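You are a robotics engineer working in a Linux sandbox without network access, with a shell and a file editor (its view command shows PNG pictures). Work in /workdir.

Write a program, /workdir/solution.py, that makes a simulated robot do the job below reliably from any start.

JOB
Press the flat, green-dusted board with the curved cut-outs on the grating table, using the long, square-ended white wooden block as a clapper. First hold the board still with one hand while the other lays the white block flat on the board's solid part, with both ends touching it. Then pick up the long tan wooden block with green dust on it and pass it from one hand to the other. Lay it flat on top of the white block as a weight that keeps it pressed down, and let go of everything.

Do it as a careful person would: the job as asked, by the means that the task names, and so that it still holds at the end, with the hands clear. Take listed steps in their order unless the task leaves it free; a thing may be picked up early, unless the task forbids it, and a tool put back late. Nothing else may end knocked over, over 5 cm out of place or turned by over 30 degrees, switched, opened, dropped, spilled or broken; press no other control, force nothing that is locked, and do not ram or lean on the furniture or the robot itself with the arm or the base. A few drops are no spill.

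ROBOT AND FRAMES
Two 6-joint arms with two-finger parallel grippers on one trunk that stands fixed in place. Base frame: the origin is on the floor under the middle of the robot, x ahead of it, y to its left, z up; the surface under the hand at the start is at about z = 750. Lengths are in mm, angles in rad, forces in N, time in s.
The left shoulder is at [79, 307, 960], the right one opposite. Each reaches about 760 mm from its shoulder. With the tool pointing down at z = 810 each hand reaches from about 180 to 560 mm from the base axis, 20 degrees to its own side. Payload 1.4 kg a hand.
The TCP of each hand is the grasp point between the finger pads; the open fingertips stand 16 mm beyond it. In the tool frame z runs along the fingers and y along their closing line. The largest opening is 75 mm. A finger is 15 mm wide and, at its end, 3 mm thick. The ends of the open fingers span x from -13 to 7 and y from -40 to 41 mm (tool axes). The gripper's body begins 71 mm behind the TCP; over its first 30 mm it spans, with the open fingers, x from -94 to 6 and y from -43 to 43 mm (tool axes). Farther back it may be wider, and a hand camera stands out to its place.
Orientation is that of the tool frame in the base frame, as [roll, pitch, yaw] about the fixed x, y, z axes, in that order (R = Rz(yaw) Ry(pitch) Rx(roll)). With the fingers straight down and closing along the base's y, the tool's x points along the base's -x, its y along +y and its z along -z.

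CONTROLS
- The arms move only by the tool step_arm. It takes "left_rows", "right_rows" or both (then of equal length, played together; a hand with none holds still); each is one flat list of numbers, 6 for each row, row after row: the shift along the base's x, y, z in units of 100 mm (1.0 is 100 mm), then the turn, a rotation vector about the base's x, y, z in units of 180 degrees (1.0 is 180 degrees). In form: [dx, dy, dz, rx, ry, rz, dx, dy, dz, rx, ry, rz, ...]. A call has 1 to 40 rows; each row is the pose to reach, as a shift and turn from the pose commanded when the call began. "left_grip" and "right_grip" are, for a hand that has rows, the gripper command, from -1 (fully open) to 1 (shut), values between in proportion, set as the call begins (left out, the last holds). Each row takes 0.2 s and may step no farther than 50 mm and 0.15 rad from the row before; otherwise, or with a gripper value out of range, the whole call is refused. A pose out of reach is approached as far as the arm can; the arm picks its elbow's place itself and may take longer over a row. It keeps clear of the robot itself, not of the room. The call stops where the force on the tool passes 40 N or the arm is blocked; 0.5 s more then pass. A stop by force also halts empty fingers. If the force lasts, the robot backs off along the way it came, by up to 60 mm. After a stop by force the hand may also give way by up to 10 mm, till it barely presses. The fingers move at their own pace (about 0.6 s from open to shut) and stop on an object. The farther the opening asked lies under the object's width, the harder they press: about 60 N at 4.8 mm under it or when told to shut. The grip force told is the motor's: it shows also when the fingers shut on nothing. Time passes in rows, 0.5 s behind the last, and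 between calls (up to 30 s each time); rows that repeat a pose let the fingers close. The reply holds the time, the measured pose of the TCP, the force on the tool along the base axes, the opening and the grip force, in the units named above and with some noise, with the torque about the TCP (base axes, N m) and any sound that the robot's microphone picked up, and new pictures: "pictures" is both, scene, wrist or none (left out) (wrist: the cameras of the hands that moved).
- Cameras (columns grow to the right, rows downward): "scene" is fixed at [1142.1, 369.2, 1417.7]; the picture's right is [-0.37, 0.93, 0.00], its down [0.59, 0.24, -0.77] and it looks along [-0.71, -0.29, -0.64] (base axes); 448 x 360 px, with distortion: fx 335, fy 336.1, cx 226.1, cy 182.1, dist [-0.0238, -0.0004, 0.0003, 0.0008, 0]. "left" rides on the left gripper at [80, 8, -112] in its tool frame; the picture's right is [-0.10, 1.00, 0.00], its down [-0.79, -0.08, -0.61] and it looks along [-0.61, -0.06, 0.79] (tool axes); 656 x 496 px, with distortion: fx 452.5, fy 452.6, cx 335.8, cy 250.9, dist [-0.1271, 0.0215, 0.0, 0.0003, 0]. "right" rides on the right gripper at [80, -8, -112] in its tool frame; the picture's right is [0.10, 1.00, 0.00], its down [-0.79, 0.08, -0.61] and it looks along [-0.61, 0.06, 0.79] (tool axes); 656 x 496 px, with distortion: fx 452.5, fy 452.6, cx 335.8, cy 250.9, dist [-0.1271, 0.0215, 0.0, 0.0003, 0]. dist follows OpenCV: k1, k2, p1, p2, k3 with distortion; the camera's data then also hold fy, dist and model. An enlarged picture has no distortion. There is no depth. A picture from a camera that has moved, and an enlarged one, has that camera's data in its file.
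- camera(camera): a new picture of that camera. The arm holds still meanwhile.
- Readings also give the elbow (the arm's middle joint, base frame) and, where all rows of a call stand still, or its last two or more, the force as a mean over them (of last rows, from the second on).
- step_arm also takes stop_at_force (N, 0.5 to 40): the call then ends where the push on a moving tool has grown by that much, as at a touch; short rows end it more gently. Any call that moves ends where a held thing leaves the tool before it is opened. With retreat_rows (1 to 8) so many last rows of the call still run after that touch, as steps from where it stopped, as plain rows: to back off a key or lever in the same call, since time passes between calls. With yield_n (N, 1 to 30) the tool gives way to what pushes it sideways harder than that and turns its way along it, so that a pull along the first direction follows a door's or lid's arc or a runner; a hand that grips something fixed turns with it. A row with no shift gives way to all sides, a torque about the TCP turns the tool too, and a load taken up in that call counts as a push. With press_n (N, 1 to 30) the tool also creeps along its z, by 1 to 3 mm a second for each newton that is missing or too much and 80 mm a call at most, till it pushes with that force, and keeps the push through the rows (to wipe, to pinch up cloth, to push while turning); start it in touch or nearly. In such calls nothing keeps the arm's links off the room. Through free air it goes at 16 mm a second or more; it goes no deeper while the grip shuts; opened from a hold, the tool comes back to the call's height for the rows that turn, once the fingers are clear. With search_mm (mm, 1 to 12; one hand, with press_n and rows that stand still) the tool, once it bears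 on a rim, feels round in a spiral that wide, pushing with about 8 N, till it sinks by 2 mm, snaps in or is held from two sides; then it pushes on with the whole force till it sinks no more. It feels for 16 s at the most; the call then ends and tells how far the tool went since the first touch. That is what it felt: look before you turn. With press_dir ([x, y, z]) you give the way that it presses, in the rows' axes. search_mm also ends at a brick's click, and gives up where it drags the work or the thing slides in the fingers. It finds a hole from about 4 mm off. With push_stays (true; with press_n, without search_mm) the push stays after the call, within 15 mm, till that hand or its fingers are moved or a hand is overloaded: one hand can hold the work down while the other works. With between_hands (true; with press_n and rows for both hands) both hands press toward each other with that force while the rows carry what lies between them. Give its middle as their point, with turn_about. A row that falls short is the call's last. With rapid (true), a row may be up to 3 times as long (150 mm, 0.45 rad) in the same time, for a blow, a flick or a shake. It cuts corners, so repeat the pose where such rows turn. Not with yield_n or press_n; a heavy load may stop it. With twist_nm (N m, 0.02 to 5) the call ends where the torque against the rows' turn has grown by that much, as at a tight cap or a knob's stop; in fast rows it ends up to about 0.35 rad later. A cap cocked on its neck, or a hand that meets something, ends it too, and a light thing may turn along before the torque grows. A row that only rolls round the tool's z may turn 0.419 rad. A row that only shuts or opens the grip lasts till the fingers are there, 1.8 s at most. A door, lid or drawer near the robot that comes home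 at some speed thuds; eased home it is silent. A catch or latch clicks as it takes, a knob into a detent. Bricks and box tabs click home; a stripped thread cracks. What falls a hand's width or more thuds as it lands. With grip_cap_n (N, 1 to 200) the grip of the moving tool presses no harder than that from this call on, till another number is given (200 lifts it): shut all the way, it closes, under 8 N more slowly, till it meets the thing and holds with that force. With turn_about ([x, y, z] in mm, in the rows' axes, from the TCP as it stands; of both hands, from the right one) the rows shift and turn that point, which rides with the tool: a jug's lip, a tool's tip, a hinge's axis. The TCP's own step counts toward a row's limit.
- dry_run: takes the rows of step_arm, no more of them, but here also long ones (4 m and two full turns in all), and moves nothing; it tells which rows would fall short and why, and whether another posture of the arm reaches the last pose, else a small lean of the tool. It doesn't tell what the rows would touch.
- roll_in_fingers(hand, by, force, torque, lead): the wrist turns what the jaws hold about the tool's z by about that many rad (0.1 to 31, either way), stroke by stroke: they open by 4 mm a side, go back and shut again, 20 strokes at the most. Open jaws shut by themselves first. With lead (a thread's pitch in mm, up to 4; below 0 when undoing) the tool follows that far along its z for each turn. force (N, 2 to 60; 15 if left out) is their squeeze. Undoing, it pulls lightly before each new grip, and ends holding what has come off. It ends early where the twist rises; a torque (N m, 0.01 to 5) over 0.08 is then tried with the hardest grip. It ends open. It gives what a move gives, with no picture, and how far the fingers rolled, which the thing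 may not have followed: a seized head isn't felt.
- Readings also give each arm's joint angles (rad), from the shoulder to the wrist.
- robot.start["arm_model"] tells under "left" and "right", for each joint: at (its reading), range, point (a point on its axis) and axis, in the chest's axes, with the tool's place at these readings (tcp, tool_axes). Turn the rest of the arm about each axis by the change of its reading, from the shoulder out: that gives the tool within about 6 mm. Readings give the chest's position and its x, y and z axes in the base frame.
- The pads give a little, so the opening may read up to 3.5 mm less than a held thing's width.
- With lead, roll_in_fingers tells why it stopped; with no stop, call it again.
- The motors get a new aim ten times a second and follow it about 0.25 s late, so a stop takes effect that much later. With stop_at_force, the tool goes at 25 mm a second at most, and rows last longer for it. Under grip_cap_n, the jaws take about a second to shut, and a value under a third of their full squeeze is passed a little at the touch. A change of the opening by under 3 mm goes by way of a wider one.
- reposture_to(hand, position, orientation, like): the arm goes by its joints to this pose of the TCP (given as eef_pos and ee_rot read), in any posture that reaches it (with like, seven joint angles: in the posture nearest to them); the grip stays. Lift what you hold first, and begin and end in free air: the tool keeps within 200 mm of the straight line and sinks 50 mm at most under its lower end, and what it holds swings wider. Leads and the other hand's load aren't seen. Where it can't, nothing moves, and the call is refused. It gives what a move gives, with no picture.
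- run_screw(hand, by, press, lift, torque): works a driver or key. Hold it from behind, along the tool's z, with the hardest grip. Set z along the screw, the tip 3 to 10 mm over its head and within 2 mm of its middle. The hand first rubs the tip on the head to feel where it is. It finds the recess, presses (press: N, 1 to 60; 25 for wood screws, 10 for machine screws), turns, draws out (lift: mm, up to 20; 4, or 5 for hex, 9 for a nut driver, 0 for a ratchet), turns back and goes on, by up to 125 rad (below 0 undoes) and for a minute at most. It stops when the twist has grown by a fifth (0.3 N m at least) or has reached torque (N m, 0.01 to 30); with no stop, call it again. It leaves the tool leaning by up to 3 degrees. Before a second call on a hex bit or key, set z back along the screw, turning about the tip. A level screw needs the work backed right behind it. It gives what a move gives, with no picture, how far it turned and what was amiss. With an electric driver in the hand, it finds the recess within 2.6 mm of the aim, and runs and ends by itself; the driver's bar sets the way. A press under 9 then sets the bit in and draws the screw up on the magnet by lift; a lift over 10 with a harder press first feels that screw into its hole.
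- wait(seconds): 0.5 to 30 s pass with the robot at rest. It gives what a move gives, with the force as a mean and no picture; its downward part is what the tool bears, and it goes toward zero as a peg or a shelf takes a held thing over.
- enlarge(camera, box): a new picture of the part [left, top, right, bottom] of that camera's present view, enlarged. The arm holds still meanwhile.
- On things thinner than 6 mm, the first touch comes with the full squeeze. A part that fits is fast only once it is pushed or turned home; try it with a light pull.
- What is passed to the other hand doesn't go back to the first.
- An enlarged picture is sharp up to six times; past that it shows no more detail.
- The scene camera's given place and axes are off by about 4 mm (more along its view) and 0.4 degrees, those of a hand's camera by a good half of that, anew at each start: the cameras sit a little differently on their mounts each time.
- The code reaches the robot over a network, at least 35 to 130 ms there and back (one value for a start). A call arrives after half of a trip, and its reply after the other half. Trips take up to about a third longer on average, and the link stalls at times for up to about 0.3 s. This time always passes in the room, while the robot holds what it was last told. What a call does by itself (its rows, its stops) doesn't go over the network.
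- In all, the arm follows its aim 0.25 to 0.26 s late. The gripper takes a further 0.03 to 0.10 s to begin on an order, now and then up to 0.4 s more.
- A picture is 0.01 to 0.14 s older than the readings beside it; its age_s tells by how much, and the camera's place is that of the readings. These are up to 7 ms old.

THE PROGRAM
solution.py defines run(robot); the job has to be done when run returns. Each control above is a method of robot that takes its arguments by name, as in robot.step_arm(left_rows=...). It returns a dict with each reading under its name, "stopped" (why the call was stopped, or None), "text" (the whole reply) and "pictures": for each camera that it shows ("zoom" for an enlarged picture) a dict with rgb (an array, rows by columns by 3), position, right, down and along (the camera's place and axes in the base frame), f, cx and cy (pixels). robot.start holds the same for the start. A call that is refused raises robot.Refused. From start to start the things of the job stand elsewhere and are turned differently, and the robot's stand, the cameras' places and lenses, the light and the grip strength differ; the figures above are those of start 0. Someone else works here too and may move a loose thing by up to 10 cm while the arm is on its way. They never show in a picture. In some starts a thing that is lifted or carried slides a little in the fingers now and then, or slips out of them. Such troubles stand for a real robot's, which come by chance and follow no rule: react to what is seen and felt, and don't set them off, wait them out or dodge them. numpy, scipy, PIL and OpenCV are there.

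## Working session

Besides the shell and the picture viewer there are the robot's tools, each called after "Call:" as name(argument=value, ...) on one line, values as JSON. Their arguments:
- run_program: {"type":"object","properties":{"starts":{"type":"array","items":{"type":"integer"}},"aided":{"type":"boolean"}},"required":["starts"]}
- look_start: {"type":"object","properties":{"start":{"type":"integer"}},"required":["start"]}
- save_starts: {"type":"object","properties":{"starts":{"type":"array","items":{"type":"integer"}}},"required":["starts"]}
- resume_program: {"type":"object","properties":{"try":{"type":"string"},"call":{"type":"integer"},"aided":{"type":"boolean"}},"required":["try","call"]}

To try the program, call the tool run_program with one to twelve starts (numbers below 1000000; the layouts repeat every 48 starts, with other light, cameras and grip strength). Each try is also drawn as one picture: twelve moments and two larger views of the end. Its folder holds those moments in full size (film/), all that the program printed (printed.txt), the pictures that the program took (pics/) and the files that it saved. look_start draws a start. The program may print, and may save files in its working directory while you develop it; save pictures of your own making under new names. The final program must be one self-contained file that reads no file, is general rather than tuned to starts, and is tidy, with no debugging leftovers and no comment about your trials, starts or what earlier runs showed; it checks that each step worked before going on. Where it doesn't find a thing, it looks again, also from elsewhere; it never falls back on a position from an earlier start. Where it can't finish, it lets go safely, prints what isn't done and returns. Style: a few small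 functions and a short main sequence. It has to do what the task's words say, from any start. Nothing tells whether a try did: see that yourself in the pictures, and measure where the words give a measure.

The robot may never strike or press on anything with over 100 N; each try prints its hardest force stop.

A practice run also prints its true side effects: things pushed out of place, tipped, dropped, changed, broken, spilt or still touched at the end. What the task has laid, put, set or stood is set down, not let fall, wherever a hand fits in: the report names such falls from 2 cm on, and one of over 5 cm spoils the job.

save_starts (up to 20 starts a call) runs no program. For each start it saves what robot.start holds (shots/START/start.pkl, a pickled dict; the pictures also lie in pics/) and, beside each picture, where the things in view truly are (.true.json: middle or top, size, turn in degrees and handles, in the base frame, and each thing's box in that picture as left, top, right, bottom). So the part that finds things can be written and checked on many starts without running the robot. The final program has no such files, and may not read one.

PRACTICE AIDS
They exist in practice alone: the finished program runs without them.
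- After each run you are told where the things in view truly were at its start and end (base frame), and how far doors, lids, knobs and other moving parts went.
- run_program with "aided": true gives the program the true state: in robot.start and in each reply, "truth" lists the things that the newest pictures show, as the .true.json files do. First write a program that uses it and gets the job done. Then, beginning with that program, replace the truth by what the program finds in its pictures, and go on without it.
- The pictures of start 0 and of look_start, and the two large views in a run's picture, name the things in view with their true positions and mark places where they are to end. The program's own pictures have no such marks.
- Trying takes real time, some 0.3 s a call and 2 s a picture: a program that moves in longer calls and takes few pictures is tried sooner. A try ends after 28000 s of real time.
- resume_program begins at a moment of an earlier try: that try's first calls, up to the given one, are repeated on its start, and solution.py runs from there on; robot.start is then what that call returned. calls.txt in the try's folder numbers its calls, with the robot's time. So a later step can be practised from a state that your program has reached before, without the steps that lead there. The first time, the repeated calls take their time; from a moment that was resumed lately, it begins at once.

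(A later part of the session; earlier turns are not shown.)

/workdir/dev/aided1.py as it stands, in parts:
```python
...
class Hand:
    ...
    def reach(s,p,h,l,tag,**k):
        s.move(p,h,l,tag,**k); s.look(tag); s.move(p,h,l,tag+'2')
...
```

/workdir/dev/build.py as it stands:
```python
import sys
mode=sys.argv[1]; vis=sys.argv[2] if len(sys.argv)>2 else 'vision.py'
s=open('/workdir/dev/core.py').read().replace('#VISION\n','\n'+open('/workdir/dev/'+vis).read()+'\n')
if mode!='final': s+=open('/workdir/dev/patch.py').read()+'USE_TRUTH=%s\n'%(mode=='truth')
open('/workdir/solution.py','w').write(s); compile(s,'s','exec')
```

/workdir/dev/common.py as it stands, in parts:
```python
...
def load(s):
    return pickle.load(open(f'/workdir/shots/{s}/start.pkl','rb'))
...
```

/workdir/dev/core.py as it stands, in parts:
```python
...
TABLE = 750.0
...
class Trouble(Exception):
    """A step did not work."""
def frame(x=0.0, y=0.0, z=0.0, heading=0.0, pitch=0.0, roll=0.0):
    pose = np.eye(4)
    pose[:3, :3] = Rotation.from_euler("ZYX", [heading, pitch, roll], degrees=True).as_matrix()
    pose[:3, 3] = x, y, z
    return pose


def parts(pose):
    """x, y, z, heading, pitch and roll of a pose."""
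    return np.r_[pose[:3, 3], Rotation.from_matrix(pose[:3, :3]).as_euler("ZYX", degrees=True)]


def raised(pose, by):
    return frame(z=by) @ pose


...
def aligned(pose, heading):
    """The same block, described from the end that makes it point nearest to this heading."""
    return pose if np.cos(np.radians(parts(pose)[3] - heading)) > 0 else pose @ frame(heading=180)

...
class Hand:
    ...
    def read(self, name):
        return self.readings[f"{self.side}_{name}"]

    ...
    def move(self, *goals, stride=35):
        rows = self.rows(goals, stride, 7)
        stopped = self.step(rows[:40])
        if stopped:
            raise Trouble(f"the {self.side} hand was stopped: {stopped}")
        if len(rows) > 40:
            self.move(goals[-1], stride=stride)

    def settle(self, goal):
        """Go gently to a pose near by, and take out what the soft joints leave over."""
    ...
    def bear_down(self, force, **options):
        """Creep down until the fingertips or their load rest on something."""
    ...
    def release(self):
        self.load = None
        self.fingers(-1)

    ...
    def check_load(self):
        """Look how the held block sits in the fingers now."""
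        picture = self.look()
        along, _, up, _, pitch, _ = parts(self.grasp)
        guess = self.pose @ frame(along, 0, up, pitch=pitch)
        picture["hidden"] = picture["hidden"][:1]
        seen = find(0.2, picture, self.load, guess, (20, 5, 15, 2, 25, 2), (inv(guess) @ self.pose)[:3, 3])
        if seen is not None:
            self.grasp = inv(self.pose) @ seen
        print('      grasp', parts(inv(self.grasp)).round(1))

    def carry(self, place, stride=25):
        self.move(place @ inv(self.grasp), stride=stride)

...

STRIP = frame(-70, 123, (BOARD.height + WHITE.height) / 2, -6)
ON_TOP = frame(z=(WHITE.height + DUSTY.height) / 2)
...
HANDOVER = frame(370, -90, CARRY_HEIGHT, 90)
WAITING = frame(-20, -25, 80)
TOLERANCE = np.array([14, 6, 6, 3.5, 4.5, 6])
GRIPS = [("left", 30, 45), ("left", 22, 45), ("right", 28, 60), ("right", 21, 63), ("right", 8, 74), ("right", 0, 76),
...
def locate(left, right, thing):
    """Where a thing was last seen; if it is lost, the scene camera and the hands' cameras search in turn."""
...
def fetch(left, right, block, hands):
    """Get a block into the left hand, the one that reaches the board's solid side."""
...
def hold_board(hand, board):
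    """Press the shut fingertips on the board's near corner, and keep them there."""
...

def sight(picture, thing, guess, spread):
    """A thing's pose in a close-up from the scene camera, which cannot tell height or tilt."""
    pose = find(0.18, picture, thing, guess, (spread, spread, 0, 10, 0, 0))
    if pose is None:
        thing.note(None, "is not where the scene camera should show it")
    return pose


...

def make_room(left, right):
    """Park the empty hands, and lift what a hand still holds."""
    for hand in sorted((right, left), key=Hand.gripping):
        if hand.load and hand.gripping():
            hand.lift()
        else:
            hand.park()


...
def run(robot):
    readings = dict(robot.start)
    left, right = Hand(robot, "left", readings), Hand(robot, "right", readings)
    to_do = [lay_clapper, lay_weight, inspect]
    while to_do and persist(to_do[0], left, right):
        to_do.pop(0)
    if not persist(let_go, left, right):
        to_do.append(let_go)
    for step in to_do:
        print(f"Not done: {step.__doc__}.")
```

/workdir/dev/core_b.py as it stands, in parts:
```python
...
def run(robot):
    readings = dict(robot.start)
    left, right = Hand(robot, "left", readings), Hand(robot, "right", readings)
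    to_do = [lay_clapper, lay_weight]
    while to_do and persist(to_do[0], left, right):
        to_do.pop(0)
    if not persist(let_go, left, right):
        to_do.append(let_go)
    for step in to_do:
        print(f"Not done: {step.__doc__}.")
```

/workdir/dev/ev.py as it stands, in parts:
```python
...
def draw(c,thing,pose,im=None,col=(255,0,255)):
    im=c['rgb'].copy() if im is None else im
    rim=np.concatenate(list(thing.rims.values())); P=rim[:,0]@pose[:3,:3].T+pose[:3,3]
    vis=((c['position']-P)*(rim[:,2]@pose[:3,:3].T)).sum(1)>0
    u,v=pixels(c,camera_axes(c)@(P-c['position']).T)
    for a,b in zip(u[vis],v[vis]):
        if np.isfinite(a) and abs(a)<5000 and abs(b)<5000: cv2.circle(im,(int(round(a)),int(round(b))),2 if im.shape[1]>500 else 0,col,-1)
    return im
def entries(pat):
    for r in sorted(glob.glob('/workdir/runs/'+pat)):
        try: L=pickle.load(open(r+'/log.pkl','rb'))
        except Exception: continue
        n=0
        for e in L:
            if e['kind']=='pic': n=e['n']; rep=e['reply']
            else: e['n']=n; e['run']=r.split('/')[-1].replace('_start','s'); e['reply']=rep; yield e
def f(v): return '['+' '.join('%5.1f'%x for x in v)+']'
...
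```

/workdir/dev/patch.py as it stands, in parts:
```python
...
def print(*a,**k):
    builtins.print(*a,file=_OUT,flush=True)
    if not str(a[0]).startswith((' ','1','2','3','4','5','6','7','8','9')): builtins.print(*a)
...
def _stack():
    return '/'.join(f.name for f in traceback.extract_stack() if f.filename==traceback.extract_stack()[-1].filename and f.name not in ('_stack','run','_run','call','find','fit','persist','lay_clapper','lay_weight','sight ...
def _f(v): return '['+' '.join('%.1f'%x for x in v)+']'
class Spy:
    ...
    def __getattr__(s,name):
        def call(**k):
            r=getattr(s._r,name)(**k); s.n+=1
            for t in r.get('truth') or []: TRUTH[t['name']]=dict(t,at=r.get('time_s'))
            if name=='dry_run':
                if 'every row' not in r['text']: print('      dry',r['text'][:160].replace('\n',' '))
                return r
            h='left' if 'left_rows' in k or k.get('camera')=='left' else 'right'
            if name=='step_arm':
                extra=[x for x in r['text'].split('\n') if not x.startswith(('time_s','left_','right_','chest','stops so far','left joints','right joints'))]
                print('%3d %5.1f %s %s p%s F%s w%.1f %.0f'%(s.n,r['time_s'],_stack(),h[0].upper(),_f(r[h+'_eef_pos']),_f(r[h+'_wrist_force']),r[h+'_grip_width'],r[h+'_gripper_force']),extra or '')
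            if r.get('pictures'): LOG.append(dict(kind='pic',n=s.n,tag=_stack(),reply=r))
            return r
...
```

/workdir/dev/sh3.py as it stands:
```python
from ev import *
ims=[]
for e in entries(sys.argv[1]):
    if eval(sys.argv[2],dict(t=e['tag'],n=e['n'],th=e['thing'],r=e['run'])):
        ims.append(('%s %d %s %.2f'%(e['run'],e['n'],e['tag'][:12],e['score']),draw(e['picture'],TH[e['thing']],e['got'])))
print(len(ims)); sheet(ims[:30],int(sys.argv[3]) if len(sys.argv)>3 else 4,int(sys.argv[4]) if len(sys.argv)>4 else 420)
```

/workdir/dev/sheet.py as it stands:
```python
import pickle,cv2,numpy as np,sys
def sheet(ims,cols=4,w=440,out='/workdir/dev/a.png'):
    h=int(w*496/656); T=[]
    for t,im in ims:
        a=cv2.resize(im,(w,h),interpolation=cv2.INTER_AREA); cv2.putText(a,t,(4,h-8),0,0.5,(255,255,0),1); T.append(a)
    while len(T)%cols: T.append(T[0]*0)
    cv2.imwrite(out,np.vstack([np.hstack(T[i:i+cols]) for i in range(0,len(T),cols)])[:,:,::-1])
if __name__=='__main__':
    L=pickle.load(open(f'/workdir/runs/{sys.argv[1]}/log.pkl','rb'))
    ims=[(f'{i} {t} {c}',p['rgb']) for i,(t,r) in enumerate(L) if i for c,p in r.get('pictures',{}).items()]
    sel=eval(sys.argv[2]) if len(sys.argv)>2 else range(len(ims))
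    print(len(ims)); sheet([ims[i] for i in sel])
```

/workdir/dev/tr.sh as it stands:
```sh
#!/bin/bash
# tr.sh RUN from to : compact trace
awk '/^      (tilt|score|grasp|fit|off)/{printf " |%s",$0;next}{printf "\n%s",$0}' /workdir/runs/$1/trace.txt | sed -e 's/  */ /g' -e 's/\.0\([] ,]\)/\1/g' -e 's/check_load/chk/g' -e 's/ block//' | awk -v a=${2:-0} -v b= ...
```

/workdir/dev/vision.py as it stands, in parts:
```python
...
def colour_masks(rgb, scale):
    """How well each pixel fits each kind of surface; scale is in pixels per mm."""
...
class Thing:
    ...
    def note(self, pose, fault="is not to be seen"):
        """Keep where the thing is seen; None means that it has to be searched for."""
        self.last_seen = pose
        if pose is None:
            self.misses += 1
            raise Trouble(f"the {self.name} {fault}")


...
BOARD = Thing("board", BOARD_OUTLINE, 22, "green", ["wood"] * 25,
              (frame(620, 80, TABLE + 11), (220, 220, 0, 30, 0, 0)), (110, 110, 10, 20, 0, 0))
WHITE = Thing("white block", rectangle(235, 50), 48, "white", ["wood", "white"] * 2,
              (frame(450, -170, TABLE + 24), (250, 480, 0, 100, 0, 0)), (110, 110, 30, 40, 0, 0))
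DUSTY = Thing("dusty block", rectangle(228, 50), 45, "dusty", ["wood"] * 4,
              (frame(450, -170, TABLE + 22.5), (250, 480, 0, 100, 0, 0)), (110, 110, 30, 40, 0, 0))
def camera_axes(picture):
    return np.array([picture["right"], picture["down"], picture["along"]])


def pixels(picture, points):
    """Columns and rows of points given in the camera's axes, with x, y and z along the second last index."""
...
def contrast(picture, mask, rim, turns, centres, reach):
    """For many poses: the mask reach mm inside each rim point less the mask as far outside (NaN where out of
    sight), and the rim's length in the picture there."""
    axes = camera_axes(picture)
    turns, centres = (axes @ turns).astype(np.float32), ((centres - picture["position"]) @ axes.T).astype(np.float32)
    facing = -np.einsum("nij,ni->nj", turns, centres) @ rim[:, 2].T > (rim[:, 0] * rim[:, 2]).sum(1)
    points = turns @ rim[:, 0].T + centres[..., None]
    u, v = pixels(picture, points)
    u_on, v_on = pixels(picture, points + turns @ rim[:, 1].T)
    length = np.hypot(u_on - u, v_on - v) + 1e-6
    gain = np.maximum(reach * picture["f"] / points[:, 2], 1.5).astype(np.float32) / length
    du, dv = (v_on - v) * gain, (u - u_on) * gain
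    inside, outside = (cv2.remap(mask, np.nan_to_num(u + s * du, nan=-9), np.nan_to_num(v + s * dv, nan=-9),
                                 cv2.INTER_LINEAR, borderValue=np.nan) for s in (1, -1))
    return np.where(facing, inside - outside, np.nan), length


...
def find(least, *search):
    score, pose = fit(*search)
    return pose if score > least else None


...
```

```bash
cd /workdir/dev; cat > offs.sh <<'E'
#!/bin/bash
for r in /workdir/runs/$1; do echo -n "${r##*_}: "; grep -E "^      off |Trouble|stopped|short by" $r/trace.txt | sed -e 's/  */ /g' -e 's/ off \(.\)[a-z]* block /\1/' -e 's/\[ /[/' | awk '{if($0~/short by/){printf "(reach@%s) ",$1}else if($0~/^[wd]\[/){gsub(/\]/,"");split(substr($0,3),a," "); printf "%s[%.0f %.0f %.0f %.0f %.0f %.0f] ",substr($0,1,1),a[1],a[2],a[3],a[4],a[5],a[6]}else printf "%s ",substr($0,1,120)}'; echo; done
E
chmod +x offs.sh; ./offs.sh '019_*'; python3 - <<'E'
import pickle
L=pickle.load(open('/workdir/runs/019_start12/log.pkl','rb'))
last=None
for e in L:
    if e['kind']=='pic':
        for t in e['reply'].get('truth') or []:
            if 'sliver' in t['name'] and (t['centre'],t['yaw'])!=last: print(e['n'],e['tag'],t['centre'],t['yaw'],t['size']); last=(t['centre'],t['yaw'])
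E
./tr.sh 019_start12 0 22 220
```

```text
start12: (reach@9) w[-3 -2 48 -1 -0 -1] w[4 -1 25 -0 -0 -0] w[-3 -2 -0 -0 -0 0] w[-3 -3 0 0 0 0] d[-4 -2 47 -1 0 -0] d[1 -0 23 0 0 -0] d[-0 -2 0 -0 -1 -1] d[-0 -2 0 1 0 0] w[-4 -2 0 0 0 0] d[-0 -2 0 1 0 0] 
start21: (reach@28) w[-5 6 49 1 0 -0] w[-1 8 20 -0 0 1] w[1 -3 -0 -2 2 0] w[2 -4 0 -3 0 0] d[-10 6 42 2 1 -0] d[4 4 25 -0 -0 0] d[4 -4 -0 -0 -0 0] d[5 -4 0 0 0 0] w[0 -3 0 -2 0 0] d[5 -4 0 0 0 0] 
start26: (reach@9)  14 22.3 pick/settle L p[356.0 -140.4 816.7] F[-1.2 2.6 -1.1] w75.1 0 ["stopped in row 1 (left hand): the force on the t  15 23.4 pick/settle L p[356.4 -140.5 817.2] F[1.2 -1.8 0.3] w75.1 0 ["stopped in row 1 (left hand): the force on the to  19 30.1 pick/settle L p[357.2 -141.8 781.4] F[1.3 -3.2 0.3] w75.1 0 ["stopped in row 1 (left hand): the force on the to (reach@25) w[-1 8 42 -0 1 0] w[1 6 24 0 -0 -0] w[-4 -4 -0 -1 -0 0] w[-4 -4 0 0 0 0] d[-2 12 42 1 1 0] d[2 2 24 1 -1 0] d[-3 1 -0 -1 -0 -1] d[-1 1 0 0 0 0] w[-4 -4 0 0 0 0] d[-2 1 0 0 0 0] 
start3: (reach@dry) (reach@dry) (reach@dry) (reach@dry) (reach@dry) (reach@dry) Trouble: the white block is not where it was expected. (reach@dry) (reach@dry) (reach@dry) (reach@dry) w[-5 -2 54 1 -0 -0] w[-1 -0 21 -1 -0 0] w[-3 4 -0 -0 -0 -0] w[-3 3 0 -0 0 0] d[-10 -4 52 -0 -0 -1] d[-0 -1 21 0 0 0] d[9 0 0 1 -2 -1] d[7 5 0 2 0 0] w[-3 3 0 -0 0 0] d[7 5 0 2 0 0] 
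start46: (reach@dry) (reach@dry) (reach@dry) (reach@dry) w[-24 -3 49 1 0 0] w[-3 -4 19 1 0 0] w[7 -1 0 0 -0 -0] w[6 -1 0 0 0 0] d[-23 -6 51 1 -0 0] d[-4 0 17 0 1 0] d[5 -1 0 -0 -0 -1] d[5 -1 0 -0 0 0] w[6 -1 0 0 0 0] d[5 -1 0 -0 0 0] 
start8: (reach@dry) (reach@dry) (reach@dry) (reach@dry) w[-5 4 40 3 1 1] w[2 -0 24 0 -0 -1] w[4 -4 0 -0 -3 0] w[3 -4 0 -2 0 0] d[-5 -18 43 -3 4 -1] d[-0 17 21 4 0 0] d[-0 -1 0 0 -1 -1] d[-0 -0 0 -1 0 0] w[4 -5 0 -3 0 0] d[-0 -0 0 -0 0 0] 
10 pick/confirm/look [495.0, 40.0, 764.0] 180.0 [82.0, 259.0, 28.0]
20 check_load/look [492.0, 52.0, 764.0] 178.0 [82.0, 259.0, 28.0]

 1 1 make_room/park/move R p[307.5 -129.4 982.2] F[0.2 -0.7 -0.7] w74.9 0 
 2 3.2 make_room/park/move R p[319.4 -380.7 990] F[-4.4 2.6 -3.1] w74.9 0 
 3 4.2 make_room/park/move L p[278.5 444.6 953.4] F[1 -0.8 0.8] w75 0 
 4 5.4 make_room/park/move L p[318.7 380.9 989.3] F[-5.7 -1.4 -2.6] w75 0 | fit locate board 0.46 [630.2 109.1 761 -0.4 0 0] err [4.2 2.1 0 -0.4] tilt 0 | fit locate white 0.46 [403.1 -133.5 774 9.6 0 0] err [5.1 1.5 0 -
white left [ 359. -141. 778. 10. -30. 0.]
 8 10.8 pick/release/fingers L p[319.1 380.9 989.4] F[-4.5 -0.3 -2.2] w75 0 
 9 14.7 pick/move L p[354.8 -91.8 936.7] F[-7 9.4 -3] w75 0 ['left hand out of reach, approached as far as the arm can: row 15 (row 15: joint 4 at its end (1 is at the shoulder); short by 16 mm and 0 rad)'] | tilt [-0.3 
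 11 18.2 pick/move L p[367.3 -139.5 841.8] F[-0.9 1.6 0.9] w75 0 | tilt [-0.4 -1.2 0.4] 673 | fit pick white 0.98 [406.3 -131.5 772.7 9.5 0 0] err [8.3 3.5 -1.3 -0.5] tilt 0
 13 21.9 pick/settle L p[362.3 -140.2 825] F[0.2 0 1.7] w75 0 | tilt [-0.4 -1. 0.3] 710 | fit pick white 0.98 [406.9 -131.4 772.6 9.5 0 0] err [8.9 3.6 -1.4 -0.5] tilt 0
 15 27.1 pick/settle L p[362.3 -139.8 777] F[0.3 -0.6 1.3] w75 0 | tilt [-0.2 -0.8 0.5] 509 | fit pick white 0.95 [401.8 -132.3 772.4 9.6 0 0] err [3.8 2.7 -1.6 -0.4] tilt 0
 17 30.9 pick/take/fingers L p[362.8 -139 775.6] F[-2.6 6.4 1.2] w49.6 57 | tilt [-0.2 -0.8 0.4] 329 | fit take white 0.92 [402.5 -131.4 772.7 9.2 -0.6 -0.7] err [4.5 2.6 -1.3 0.2] tilt 0 | grasp [-40.4 -1.2 3.3 -0.2 -29
 19 34.6 pick/lift/carry/move L p[357.7 -134.4 884.4] F[-1.4 4.2 -2.2] w49.6 57 | tilt [-0.7 -1. 0.1] 177 | fit chk white 0.86 [397 -125.3 879.6 9 1.3 1.5] err [4 4.7 -1.4 -0] tilt 3 | grasp [-40.3 -2.7 3.9 0.2 -29.5 0.3
 22 41 carry/move L p[487 216.1 870.4] F[0.5 -0.8 -2.5] w49.6 57 
```

```bash
cd /workdir/dev; python3 sh3.py '019_*' "'take_aim/off' in t and th=='dusty block' and r in ('019s8','019s26','019s21')" 3 448; python3 - <<'E'
from ev import *
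for e in entries('019_*'):
    if 'take_aim/off' in e['tag'] and e['thing']!='board' and e['run'] in ('019s8',):
        t=e['truth']; p=parts(e['got']); print(e['run'],e['n'],e['thing'][0],f(p[:3]-t['centre']),'%.1f'%((p[3]-t['yaw']+90)%180-90),f(p[4:]),t['tilt'],'%.2f'%e['score'],t['centre'])
import collections
D=collections.defaultdict(list)
for e in entries('019_*'): D[(e['thing'],'zoom' if 'dist' not in e['picture'] else e['tag'].split('/')[-1])].append(e['score'])
for k,v in D.items(): print(k,np.sort(v)[:4].round(2))
E
./tr.sh 019_start26 13 22 400
```

```text
9
019s8 62 w [  1.7   0.3   7.7] 3.3 [  0.7   0.6] 4 0.37 [545.0, 182.0, 828.0]
019s8 65 w [  1.6   0.6   8.2] 3.2 [ -0.4  -0.7] 3 0.38 [552.0, 177.0, 812.0]
019s8 73 w [  0.7  -5.8   0.1] 2.5 [ -2.9   0.4] 0 0.35 [554.0, 179.0, 796.0]
019s8 120 w [  1.9  13.4   0.0] 4.7 [  0.0   0.0] 0 0.28 [554.0, 179.0, 796.0]
019s8 120 d [  0.2  -1.6   5.5] 1.1 [  3.7  -1.3] 5 0.61 [549.0, 177.0, 880.0]
019s8 123 w [ -0.4  -6.1   0.0] 0.4 [  0.0   0.0] 0 0.21 [554.0, 179.0, 796.0]
019s8 123 d [  0.9  -1.3   6.4] 1.4 [  0.0   0.3] 2 0.60 [555.0, 191.0, 857.0]
019s8 129 w [ -0.3  -6.2   0.0] 0.3 [  0.0   0.0] 0 0.23 [554.0, 179.0, 796.0]
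019s8 129 d [  1.5  -5.0  -0.4] 1.6 [ -1.2  -0.7] 1 0.61 [552.0, 177.0, 843.0]
('board', 'locate') [0.16 0.41 0.46 0.46]
('white block', 'locate') [0.34 0.36 0.42 0.46]
('white block', 'confirm') [0.48 0.51 0.9  0.91]
('white block', 'check_load') [0.73 0.73 0.74 0.74]
('board', 'zoom') [0.4  0.41 0.41 0.41]
('board', 'confirm') [0.43 0.47 0.49 0.49]
('white block', 'zoom') [0.2  0.2  0.2  0.21]
('dusty block', 'locate') [0.29 0.58 0.6  0.64]
('dusty block', 'confirm') [0.39 0.59 0.61 0.61]
('dusty block', 'check_load') [0.27 0.29 0.41 0.47]
('dusty block', 'pass_over') [0.63 0.67 0.68 0.71]
('dusty block', 'zoom') [0.39 0.39 0.4  0.4 ]
('white block', 'pass_over') [0.85 0.89 0.9  0.91]
 13 21.2 pick/settle L p[356.8 -145.4 826.2] F[4.7 -6.9 1.3] w75.1 0 
 14 22.3 pick/settle L p[356 -140.4 816.7] F[-1.2 2.6 -1.1] w75.1 0 ["stopped in row 1 (left hand): the force on the tool changed by as much as was asked; the commanded pose now lies on the row's line, as far along as the tool got"]
 15 23.4 pick/settle L p[356.4 -140.5 817.2] F[1.2 -1.8 0.3] w75.1 0 ["stopped in row 1 (left hand): the force on the tool changed by as much as was asked; the commanded pose now lies on the row's line, as far along as the tool got"]
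 16 24.4 pick/settle L p[355.9 -140.9 817.7] F[5.6 -11.2 -0.7] w75.1 0 | tilt [ 1.2 -1.8 -1.4] 932 | fit pick white 1.00 [401.6 -130.1 773.8 13.5 0 0] err [4.6 1.9 -0.2 -0.5] tilt 0
 18 28.4 pick/settle L p[357.8 -141.2 784.8] F[2.5 -4 -0.3] w75.1 0 
 19 30.1 pick/settle L p[357.2 -141.8 781.4] F[1.3 -3.2 0.3] w75.1 0 ["stopped in row 1 (left hand): the force on the tool changed by as much as was asked; the commanded pose now lies on the row's line, as far along as the tool got"]
 20 30.9 pick/settle L p[358.5 -141 783.4] F[-2.7 5.8 0.9] w75.1 0 
 21 31.7 pick/settle L p[359.5 -142 781.2] F[0.9 -3.6 0.7] w75.1 0 | tilt [ 1.4 -1.8 -1.3] 603 | fit pick white 0.96 [398.7 -130.5 772.9 13.5 0 0] err [1.7 1.5 -1.1 -0.5] tilt 0
```

View /workdir/dev/a.png

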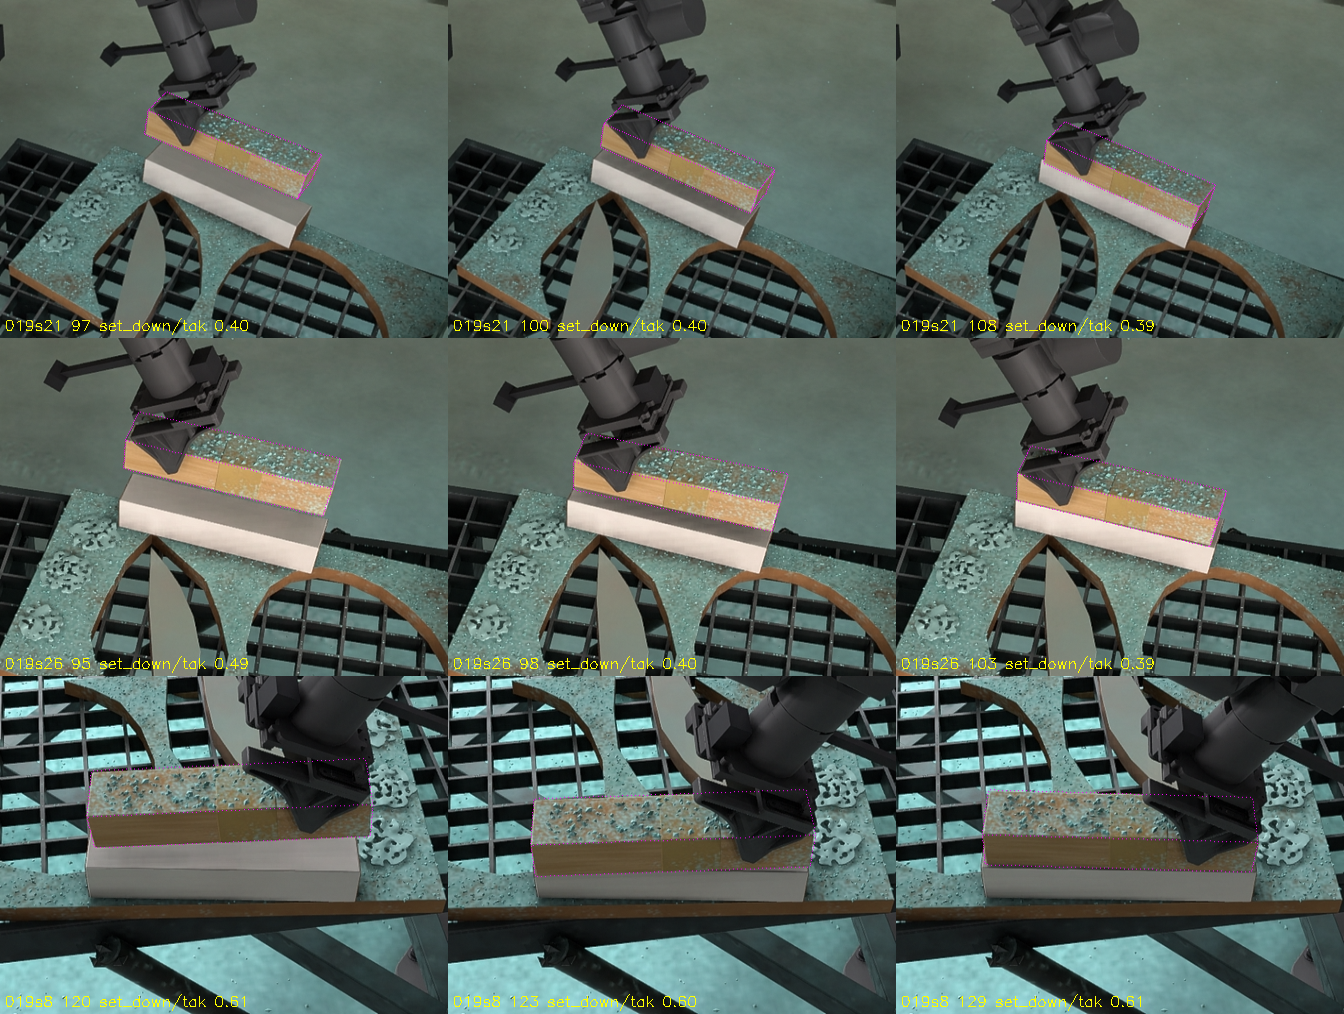

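```bash
cd /workdir/dev; python3 - <<'E'
from ev import *
ims=[]
for e in entries('019_start8'):
    if 'dist' not in e['picture'] and e['thing']=='white block':
        t=e['truth']; p=parts(e['got']); print(e['run'],e['n'],e['tag'][:22],f(p[:3]-t['centre']),'%.1f'%((p[3]-t['yaw']+90)%180-90),f(p[4:]),t['tilt'],t['yaw'],'%.2f'%e['score'])
        if e['n'] in (62,73,77) or e['tag'].startswith('survey'):
            ims.append((str(e['n']),draw(e['picture'],WHITE,e['got']))); ims.append(('',np.dstack([(colour_masks(e['picture']['rgb'],1.1)[k]*255).astype(np.uint8) for k in ('wood','green','white')])))
sheet(ims,4,420)
E
```

```text
019s8 62 set_down/take_aim/offs [  1.7   0.3   7.7] 3.3 [  0.7   0.6] 4 174.0 0.37
019s8 65 set_down/take_aim/offs [  1.6   0.6   8.2] 3.2 [ -0.4  -0.7] 3 171.0 0.38
019s8 73 set_down/take_aim/offs [  0.7  -5.8   0.1] 2.5 [ -2.9   0.4] 0 171.0 0.35
019s8 76 check_laid/offset [  0.0  -5.7   0.0] 0.5 [  0.0   0.0] 0 171.0 0.40
019s8 114 survey [ -0.3  -5.8   0.0] 0.5 [  0.0   0.0] 0 171.0 0.49
019s8 117 set_down/survey [ -0.2  -5.7   0.0] 0.5 [  0.0   0.0] 0 171.0 0.49
019s8 120 set_down/take_aim/offs [  1.9  13.4   0.0] 4.7 [  0.0   0.0] 0 171.0 0.28
019s8 123 set_down/take_aim/offs [ -0.4  -6.1   0.0] 0.4 [  0.0   0.0] 0 171.0 0.21
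019s8 129 set_down/take_aim/offs [ -0.3  -6.2   0.0] 0.3 [  0.0   0.0] 0 171.0 0.23
019s8 132 check_laid/offset/surv [ -0.3  -6.1   0.0] 0.4 [  0.0   0.0] 0 171.0 0.22
019s8 137 inspect/check_laid/off [ -0.3  -6.2   0.0] 0.3 [  0.0   0.0] 0 171.0 0.22
019s8 138 inspect/check_laid/off [ -0.3  -6.2   0.0] 0.3 [  0.0   0.0] 0 171.0 0.22
```

View /workdir/dev/a.png

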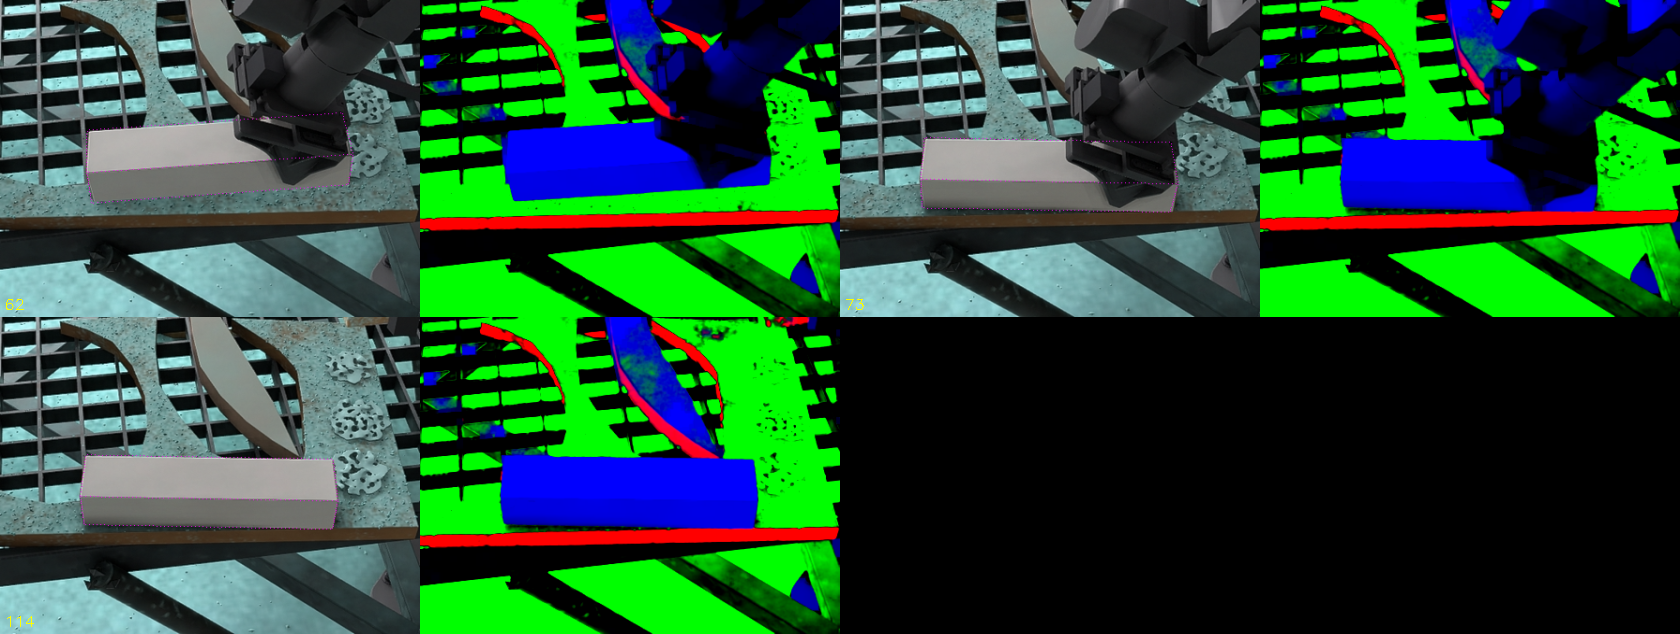

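```bash
cd /workdir/dev; python3 - <<'E'
s=open('core.py').read()
a=s.index('def sight'); b=s.index('def make_room')
s=s[:a]+'''def sight(robot, thing, guess):
    """A thing's pose in a close-up from the scene camera; height and tilt, which that cannot tell, stay as guessed."""
    view = robot.start["pictures"]["scene"]
    u, v = pixels(view, camera_axes(view) @ (guess[:3, 3:] - view["position"][:, None]))
    u, v = int(np.clip(u[0], 90, 358)), int(np.clip(v[0], 72, 288))
    close_up = robot.enlarge(camera="scene", box=[u - 90, v - 72, u + 90, v + 72])["pictures"]["zoom"]
    pose = find(0.2, close_up, thing, guess, (50, 50, 0, 10, 0, 0))
    if pose is None:
        thing.note(None, "is not where the scene camera should show it")
    return pose


def survey(left, right, thing, above_table):
    """The scene camera's view of a thing to lay a block on."""
    x, y, _, heading, *_ = parts(aligned(locate(left, right, thing), 0))
    return sight(left.robot, thing, frame(x, y, TABLE + above_table + thing.height / 2, heading))


def lies_right(robot, block, place, slack):
    """Whether a block lies in its place, and the shift from it to that place."""
    shift = inv(sight(robot, block, place)) @ place
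    print('      off', block.name, parts(inv(shift)).round(1))
    return np.all(abs(parts(shift)) < slack * TOLERANCE), shift


def take_aim(hand, place):
    """Hover over a place that the scene camera has seen, and find out where the hand's own readings put it."""
    aim = place
    for height in (45, 20):
        hand.carry(raised(aim, height), stride=20)
        held = hand.check_load()
        aim = held @ inv(sight(hand.robot, hand.load, place @ inv(aim) @ held)) @ place
        print('      off', hand.load.name, parts(inv(aim) @ held).round(1))
    return aim


def set_down(hand, place):
    """Lower the held block until it rests, and let go only when it is seen to lie flat in its place."""
    hand.check_load()
    block, aim = hand.load, take_aim(hand, place)
    for slack in (1, 1.2, 1.4, 1.6):
        hand.settle(aim @ frame(-6, 0, 10) @ inv(hand.grasp))
        hand.bear_down(4)
        x, y, z, heading, pitch, _ = parts(hand.check_load())
        in_place, shift = lies_right(hand.robot, block, place, slack)
        aim = frame(x, y, z, heading) @ shift
        if in_place and abs(pitch) < 4.5 * slack:
            break
        hand.carry(frame(x, y, z + 25, heading, pitch), stride=15)
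        hand.carry(raised(aim, 25), stride=15)
        hand.check_load()
    else:
        raise Trouble(f"the {block.name} does not come to rest in its place")
    block.last_seen = aim
    hand.release()
    hand.move(raised(hand.pose, 80), stride=15)
    if not lies_right(hand.robot, block, place, 2)[0]:
        raise Trouble(f"the {block.name} did not stay in its place")


def lay_clapper(left, right):
    """lay the white block on the board while the board is held"""
    board = locate(left, right, BOARD)
    fetch(left, right, WHITE, (left, right))
    left.carry(survey(left, right, BOARD, 0) @ STRIP @ WAITING)
    hold_board(right, board)
    set_down(left, survey(left, right, BOARD, 0) @ STRIP)


def lay_weight(left, right):
    """pass the dusty block between the hands and lay it on the white block"""
    fetch(left, right, DUSTY, (right,))
    left.carry(aligned(HANDOVER, -90))
    place = survey(left, right, WHITE, BOARD.height) @ ON_TOP
    left.carry(place @ WAITING)
    set_down(left, place)


'''+s[b:]
s=s.replace("TOLERANCE = np.array([14, 6, 6, 3.5, 4.5, 6])","TOLERANCE = np.array([13, 6, 1, 3, 1, 1])")
s=s.replace("to_do = [lay_clapper, lay_weight, inspect]","to_do = [lay_clapper, lay_weight]")
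s=s.replace("STRIP = frame(-70, 123,","STRIP = frame(-65, 122,")
s=s.replace('''        print('      grasp', parts(inv(self.grasp)).round(1))
''','''        print('      grasp', parts(inv(self.grasp)).round(1))
        return self.pose @ self.grasp
''').replace('"""Look how the held block sits in the fingers now."""','"""Look how the held block sits in the fingers now; gives its pose."""')
open('core.py','w').write(s)
s=open('vision.py').read()
s=s.replace('''np.maximum(reach * picture["f"] / points[:, 2], 1.5)''','''np.maximum(reach * picture["f"] / points[:, 2].clip(15), 1.5)''')
open('vision.py','w').write(s)
s=open('patch.py').read()
s=s.replace("r[h+'_gripper_force']),extra or '')","r[h+'_gripper_force']),extra or '',('R'+_f(r['right_eef_pos'][2:])+_f(r['right_wrist_force'])) if 'set_down' in _stack() else '')")
open('patch.py','w').write(s)
E
sed -i 's/if(\$0~\/short by\/){printf "(reach@%s) ",\$1}/if($0~\/short by\/){if($1!="dry")printf "(reach@%s) ",$1}else if($0~\/stopped\/){printf "(stop@%s) ",$1}/' offs.sh; python3 build.py vision
```

```text
(no output)
```

Call:
run_program(starts=[8,6,9,10,11,14,15,17], aided=true)

```text
start 8: the program ran to its end; ended at 238 s after 144 calls; force stops 0; side effects: none; picture: runs/020_start8/film.png
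truly, at the start (base frame, mm): routed offcut middle [620.0, 57.0, 761.0], turned 180.0 degrees; white wooden block middle [372.0, -214.0, 774.0], turned 3.0 degrees; dusty wooden block middle [531.0, -338.0, 772.0], turned 1.0 degrees; thin wooden sliver middle [495.0, 5.0, 764.0], turned 180.0 degrees
truly, at the end (base frame, mm): routed offcut middle [620.0, 57.0, 761.0], turned 180.0 degrees; white wooden block middle [561.0, 177.0, 796.0], turned 171.0 degrees; dusty wooden block middle [567.0, 176.0, 842.0], turned 171.0 degrees; wood file middle [520.0, -648.0, 765.0], turned -81.0 degrees; white foam scrap middle [599.0, -578.0, 764.0], turned -168.0 degrees; medium hex key middle [439.0, -730.0, 754.0], turned -174.0 degrees
white block right [ 315. -233.  778.    3.  -28.   -0.]
dusty block right [ 476. -352.  776.    1.  -28.    0.]

start 6: the program ran to its end; ended at 208 s after 129 calls; force stops 0; side effects: none; picture: runs/020_start6/film.png
truly, at the start (base frame, mm): routed offcut middle [634.0, 8.0, 761.0], turned 180.0 degrees; white wooden block middle [343.0, -214.0, 774.0], turned 179.0 degrees; dusty wooden block middle [369.0, -340.0, 772.0], turned 154.0 degrees; thin wooden sliver middle [526.0, -83.0, 764.0], turned 180.0 degrees
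truly, at the end (base frame, mm): routed offcut middle [634.0, 8.0, 761.0], turned 180.0 degrees; white wooden block middle [575.0, 131.0, 796.0], turned -6.0 degrees; dusty wooden block middle [571.0, 131.0, 842.0], turned -7.0 degrees; wood file middle [534.0, -697.0, 765.0], turned -81.0 degrees; thin wooden sliver middle [526.0, -83.0, 764.0], turned 180.0 degrees; white foam scrap middle [613.0, -627.0, 764.0], turned -168.0 degrees
white block right [ 273. -218.  778.   -0.   -8.    0.]
dusty block right [ 323. -313.  776.  -26.  -28.    0.]

start 9: the program ran to its end; ended at 245 s after 153 calls; force stops 0; side effects: none; picture: runs/020_start9/film.png
truly, at the start (base frame, mm): routed offcut middle [568.0, 167.0, 761.0], turned 180.0 degrees; white wooden block middle [283.0, -178.0, 774.0], turned -134.0 degrees; dusty wooden block middle [367.0, -330.0, 772.0], turned 5.0 degrees; thin wooden sliver middle [436.0, 90.0, 764.0], turned 180.0 degrees
truly, at the end (base frame, mm): routed offcut middle [568.0, 167.0, 761.0], turned 180.0 degrees; white wooden block middle [505.0, 296.0, 796.0], turned -7.0 degrees; dusty wooden block middle [509.0, 301.0, 842.0], turned 173.0 degrees; wood file middle [486.0, -548.0, 765.0], turned -81.0 degrees; medium hex key middle [405.0, -630.0, 754.0], turned -174.0 degrees; white foam scrap middle [565.0, -478.0, 764.0], turned -168.0 degrees; steel rule middle [309.0, -672.0, 751.0], turned 94.0 degrees; thin wooden sliver middle [436.0, 90.0, 764.0], turned 180.0 degrees
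white block left [ 314. -139.  778. -132.  -30.    0.]
Trouble: the white block is not where it was expected.
white block right [ 328. -237.  781.   46.  -28.   -0.]
dusty block right [ 300. -329.  776.    5.  -21.    0.]

start 10: the program ran to its end; ended at 247 s after 155 calls; force stops 0; side effects: none; picture: runs/020_start10/film.png
truly, at the start (base frame, mm): routed offcut middle [616.0, 52.0, 761.0], turned 180.0 degrees; white wooden block middle [346.0, -203.0, 774.0], turned -168.0 degrees; dusty wooden block middle [317.0, -374.0, 772.0], turned -25.0 degrees; thin wooden sliver middle [487.0, -3.0, 764.0], turned 180.0 degrees
truly, at the end (base frame, mm): routed offcut middle [616.0, 52.0, 761.0], turned 180.0 degrees; white wooden block middle [558.0, 174.0, 796.0], turned -7.0 degrees; dusty wooden block middle [551.0, 169.0, 842.0], turned 172.0 degrees; wood file middle [524.0, -648.0, 765.0], turned -81.0 degrees; white foam scrap middle [603.0, -578.0, 764.0], turned -168.0 degrees; medium hex key middle [443.0, -730.0, 754.0], turned -174.0 degrees
white block right [ 307. -209.  778.   13.  -28.    0.]
Trouble: the white block is not where it was expected.
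white block right [ 374. -252.  780.   13.  -28.   -0.]
dusty block right [ 272. -327.  776.  -26.   -8.    0.]

start 11: the program ran to its end; ended at 320 s after 327 calls; force stops 0; side effects: none; picture: runs/020_start11/film.png
truly, at the start (base frame, mm): routed offcut middle [627.0, 157.0, 761.0], turned 180.0 degrees; white wooden block middle [470.0, -66.0, 774.0], turned 4.0 degrees; dusty wooden block middle [289.0, -269.0, 772.0], turned 178.0 degrees; thin wooden sliver middle [496.0, 93.0, 764.0], turned 180.0 degrees; wood file middle [546.0, -548.0, 765.0], turned -81.0 degrees
truly, at the end (base frame, mm): routed offcut middle [626.0, 157.0, 761.0], turned 180.0 degrees; white wooden block middle [560.0, 284.0, 796.0], turned -7.0 degrees; dusty wooden block middle [289.0, -269.0, 772.0], turned 178.0 degrees; wood file middle [546.0, -548.0, 765.0], turned -81.0 degrees; medium hex key middle [465.0, -630.0, 754.0], turned -174.0 degrees; steel rule middle [369.0, -672.0, 751.0], turned 94.0 degrees; white foam scrap middle [625.0, -478.0, 764.0], turned -168.0 degrees; thin wooden sliver middle [494.0, 104.0, 764.0], turned 178.0 degrees
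white block left [420. -79. 778.   3. -30.   0.]
Trouble: the white block is not where it was expected.
white block left [464. -96. 785.   3. -30.   0.]
Trouble: the white block is not where it was expected.
white block left [417. -52. 755.   3. -30.  -0.]
dusty block right [ 228. -267.  776.   -4.    0.    0.]
Trouble: the right hand does not get to its place.
dusty block right [ 224. -270.  778.   -2.    0.    0.]
Trouble: the right hand does not get to its place.
dusty block right [ 225. -270.  777.   -2.    0.    0.]
Trouble: the right hand does not get to its place.
dusty block right [ 225. -270.  778.   -2.    0.    0.]
Trouble: the right hand does not get to its place.
dusty block right [ 225. -271.  777.   -2.    0.    0.]
Trouble: the right hand does not get to its place.
dusty block right [ 225. -270.  777.   -2.    0.    0.]
Trouble: the right hand does not get to its place.
dusty block right [ 225. -270.  778.   -2.    0.    0.]
Trouble: the right hand does not get to its place.
dusty block right [ 224. -270.  778.   -2.    0.    0.]
Trouble: the right hand does not get to its place.
dusty block right [ 224. -270.  778.   -2.    0.    0.]
Trouble: the right hand does not get to its place.
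dusty block right [ 226. -270.  775.   -2.    0.    0.]
Trouble: the right hand does not get to its place.
Not done: pass the dusty block between the hands and lay it on the white block.

start 14: the program ran to its end; ended at 236 s after 158 calls; force stops 0; side effects: none; picture: runs/020_start14/film.png
truly, at the start (base frame, mm): routed offcut middle [551.0, 152.0, 761.0], turned 180.0 degrees; white wooden block middle [288.0, -70.0, 774.0], turned 180.0 degrees; dusty wooden block middle [394.0, -242.0, 772.0], turned -149.0 degrees; thin wooden sliver middle [466.0, 97.0, 764.0], turned 180.0 degrees
truly, at the end (base frame, mm): routed offcut middle [551.0, 152.0, 761.0], turned 180.0 degrees; white wooden block middle [478.0, 275.0, 796.0], turned 175.0 degrees; dusty wooden block middle [474.0, 278.0, 842.0], turned -3.0 degrees; wood file middle [442.0, -548.0, 765.0], turned -81.0 degrees; white foam scrap middle [521.0, -478.0, 764.0], turned -168.0 degrees; medium hex key middle [361.0, -630.0, 754.0], turned -174.0 degrees; steel rule middle [265.0, -672.0, 751.0], turned 94.0 degrees; thin wooden sliver middle [466.0, 97.0, 764.0], turned 180.0 degrees
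white block right [207. -75. 778.   0.  -8.   0.]
Trouble: the white block is not where it was expected.
white block right [255. -69. 774.  -2.  -8.   0.]
Trouble: the white block is not where it was expected.
white block left [341. -75. 776.  -2. -30.   0.]
dusty block right [ 334. -278.  776.   33.  -28.   -0.]

start 15: the program ran to its end; ended at 185 s after 109 calls; force stops 0; side effects: none; picture: runs/020_start15/film.png
truly, at the start (base frame, mm): routed offcut middle [669.0, 107.0, 761.0], turned 180.0 degrees; white wooden block middle [390.0, -120.0, 774.0], turned 2.0 degrees; dusty wooden block middle [506.0, -346.0, 772.0], turned 36.0 degrees; thin wooden sliver middle [544.0, 55.0, 764.0], turned 180.0 degrees
truly, at the end (base frame, mm): routed offcut middle [668.0, 107.0, 761.0], turned 180.0 degrees; white wooden block middle [594.0, 230.0, 796.0], turned -6.0 degrees; dusty wooden block middle [590.0, 232.0, 842.0], turned 175.0 degrees; wood file middle [569.0, -598.0, 765.0], turned -81.0 degrees; medium hex key middle [488.0, -680.0, 754.0], turned -174.0 degrees; steel rule middle [392.0, -722.0, 751.0], turned 94.0 degrees; white foam scrap middle [648.0, -528.0, 764.0], turned -168.0 degrees
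white block left [ 344. -124.  778.    2.  -30.    0.]
dusty block right [ 454. -377.  776.   35.  -28.   -0.]

start 17: the program ran to its end; ended at 233 s after 150 calls; force stops 0; side effects: none; picture: runs/020_start17/film.png
truly, at the start (base frame, mm): routed offcut middle [584.0, 82.0, 761.0], turned 180.0 degrees; white wooden block middle [325.0, -177.0, 774.0], turned -9.0 degrees; dusty wooden block middle [317.0, -391.0, 772.0], turned 37.0 degrees; thin wooden sliver middle [476.0, 40.0, 764.0], turned 180.0 degrees; wood file middle [484.0, -623.0, 765.0], turned -81.0 degrees
truly, at the end (base frame, mm): routed offcut middle [584.0, 82.0, 761.0], turned 180.0 degrees; white wooden block middle [524.0, 208.0, 796.0], turned 173.0 degrees; dusty wooden block middle [525.0, 210.0, 842.0], turned 172.0 degrees; wood file middle [484.0, -623.0, 765.0], turned -81.0 degrees; white foam scrap middle [563.0, -553.0, 764.0], turned -168.0 degrees; medium hex key middle [403.0, -705.0, 754.0], turned -174.0 degrees; steel rule middle [307.0, -747.0, 751.0], turned 94.0 degrees; thin wooden sliver middle [476.0, 40.0, 764.0], turned 180.0 degrees
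white block right [ 262. -159.  778.   -8.   -8.   -0.]
Trouble: the white block is not where it was expected.
white block left [ 316. -189.  780.  -10.  -30.    0.]
Trouble: the white block is not where it was expected.
white block right [ 339. -204.  754.  -10.  -28.   -0.]
dusty block right [ 282. -418.  776.   39.  -28.    0.]
```

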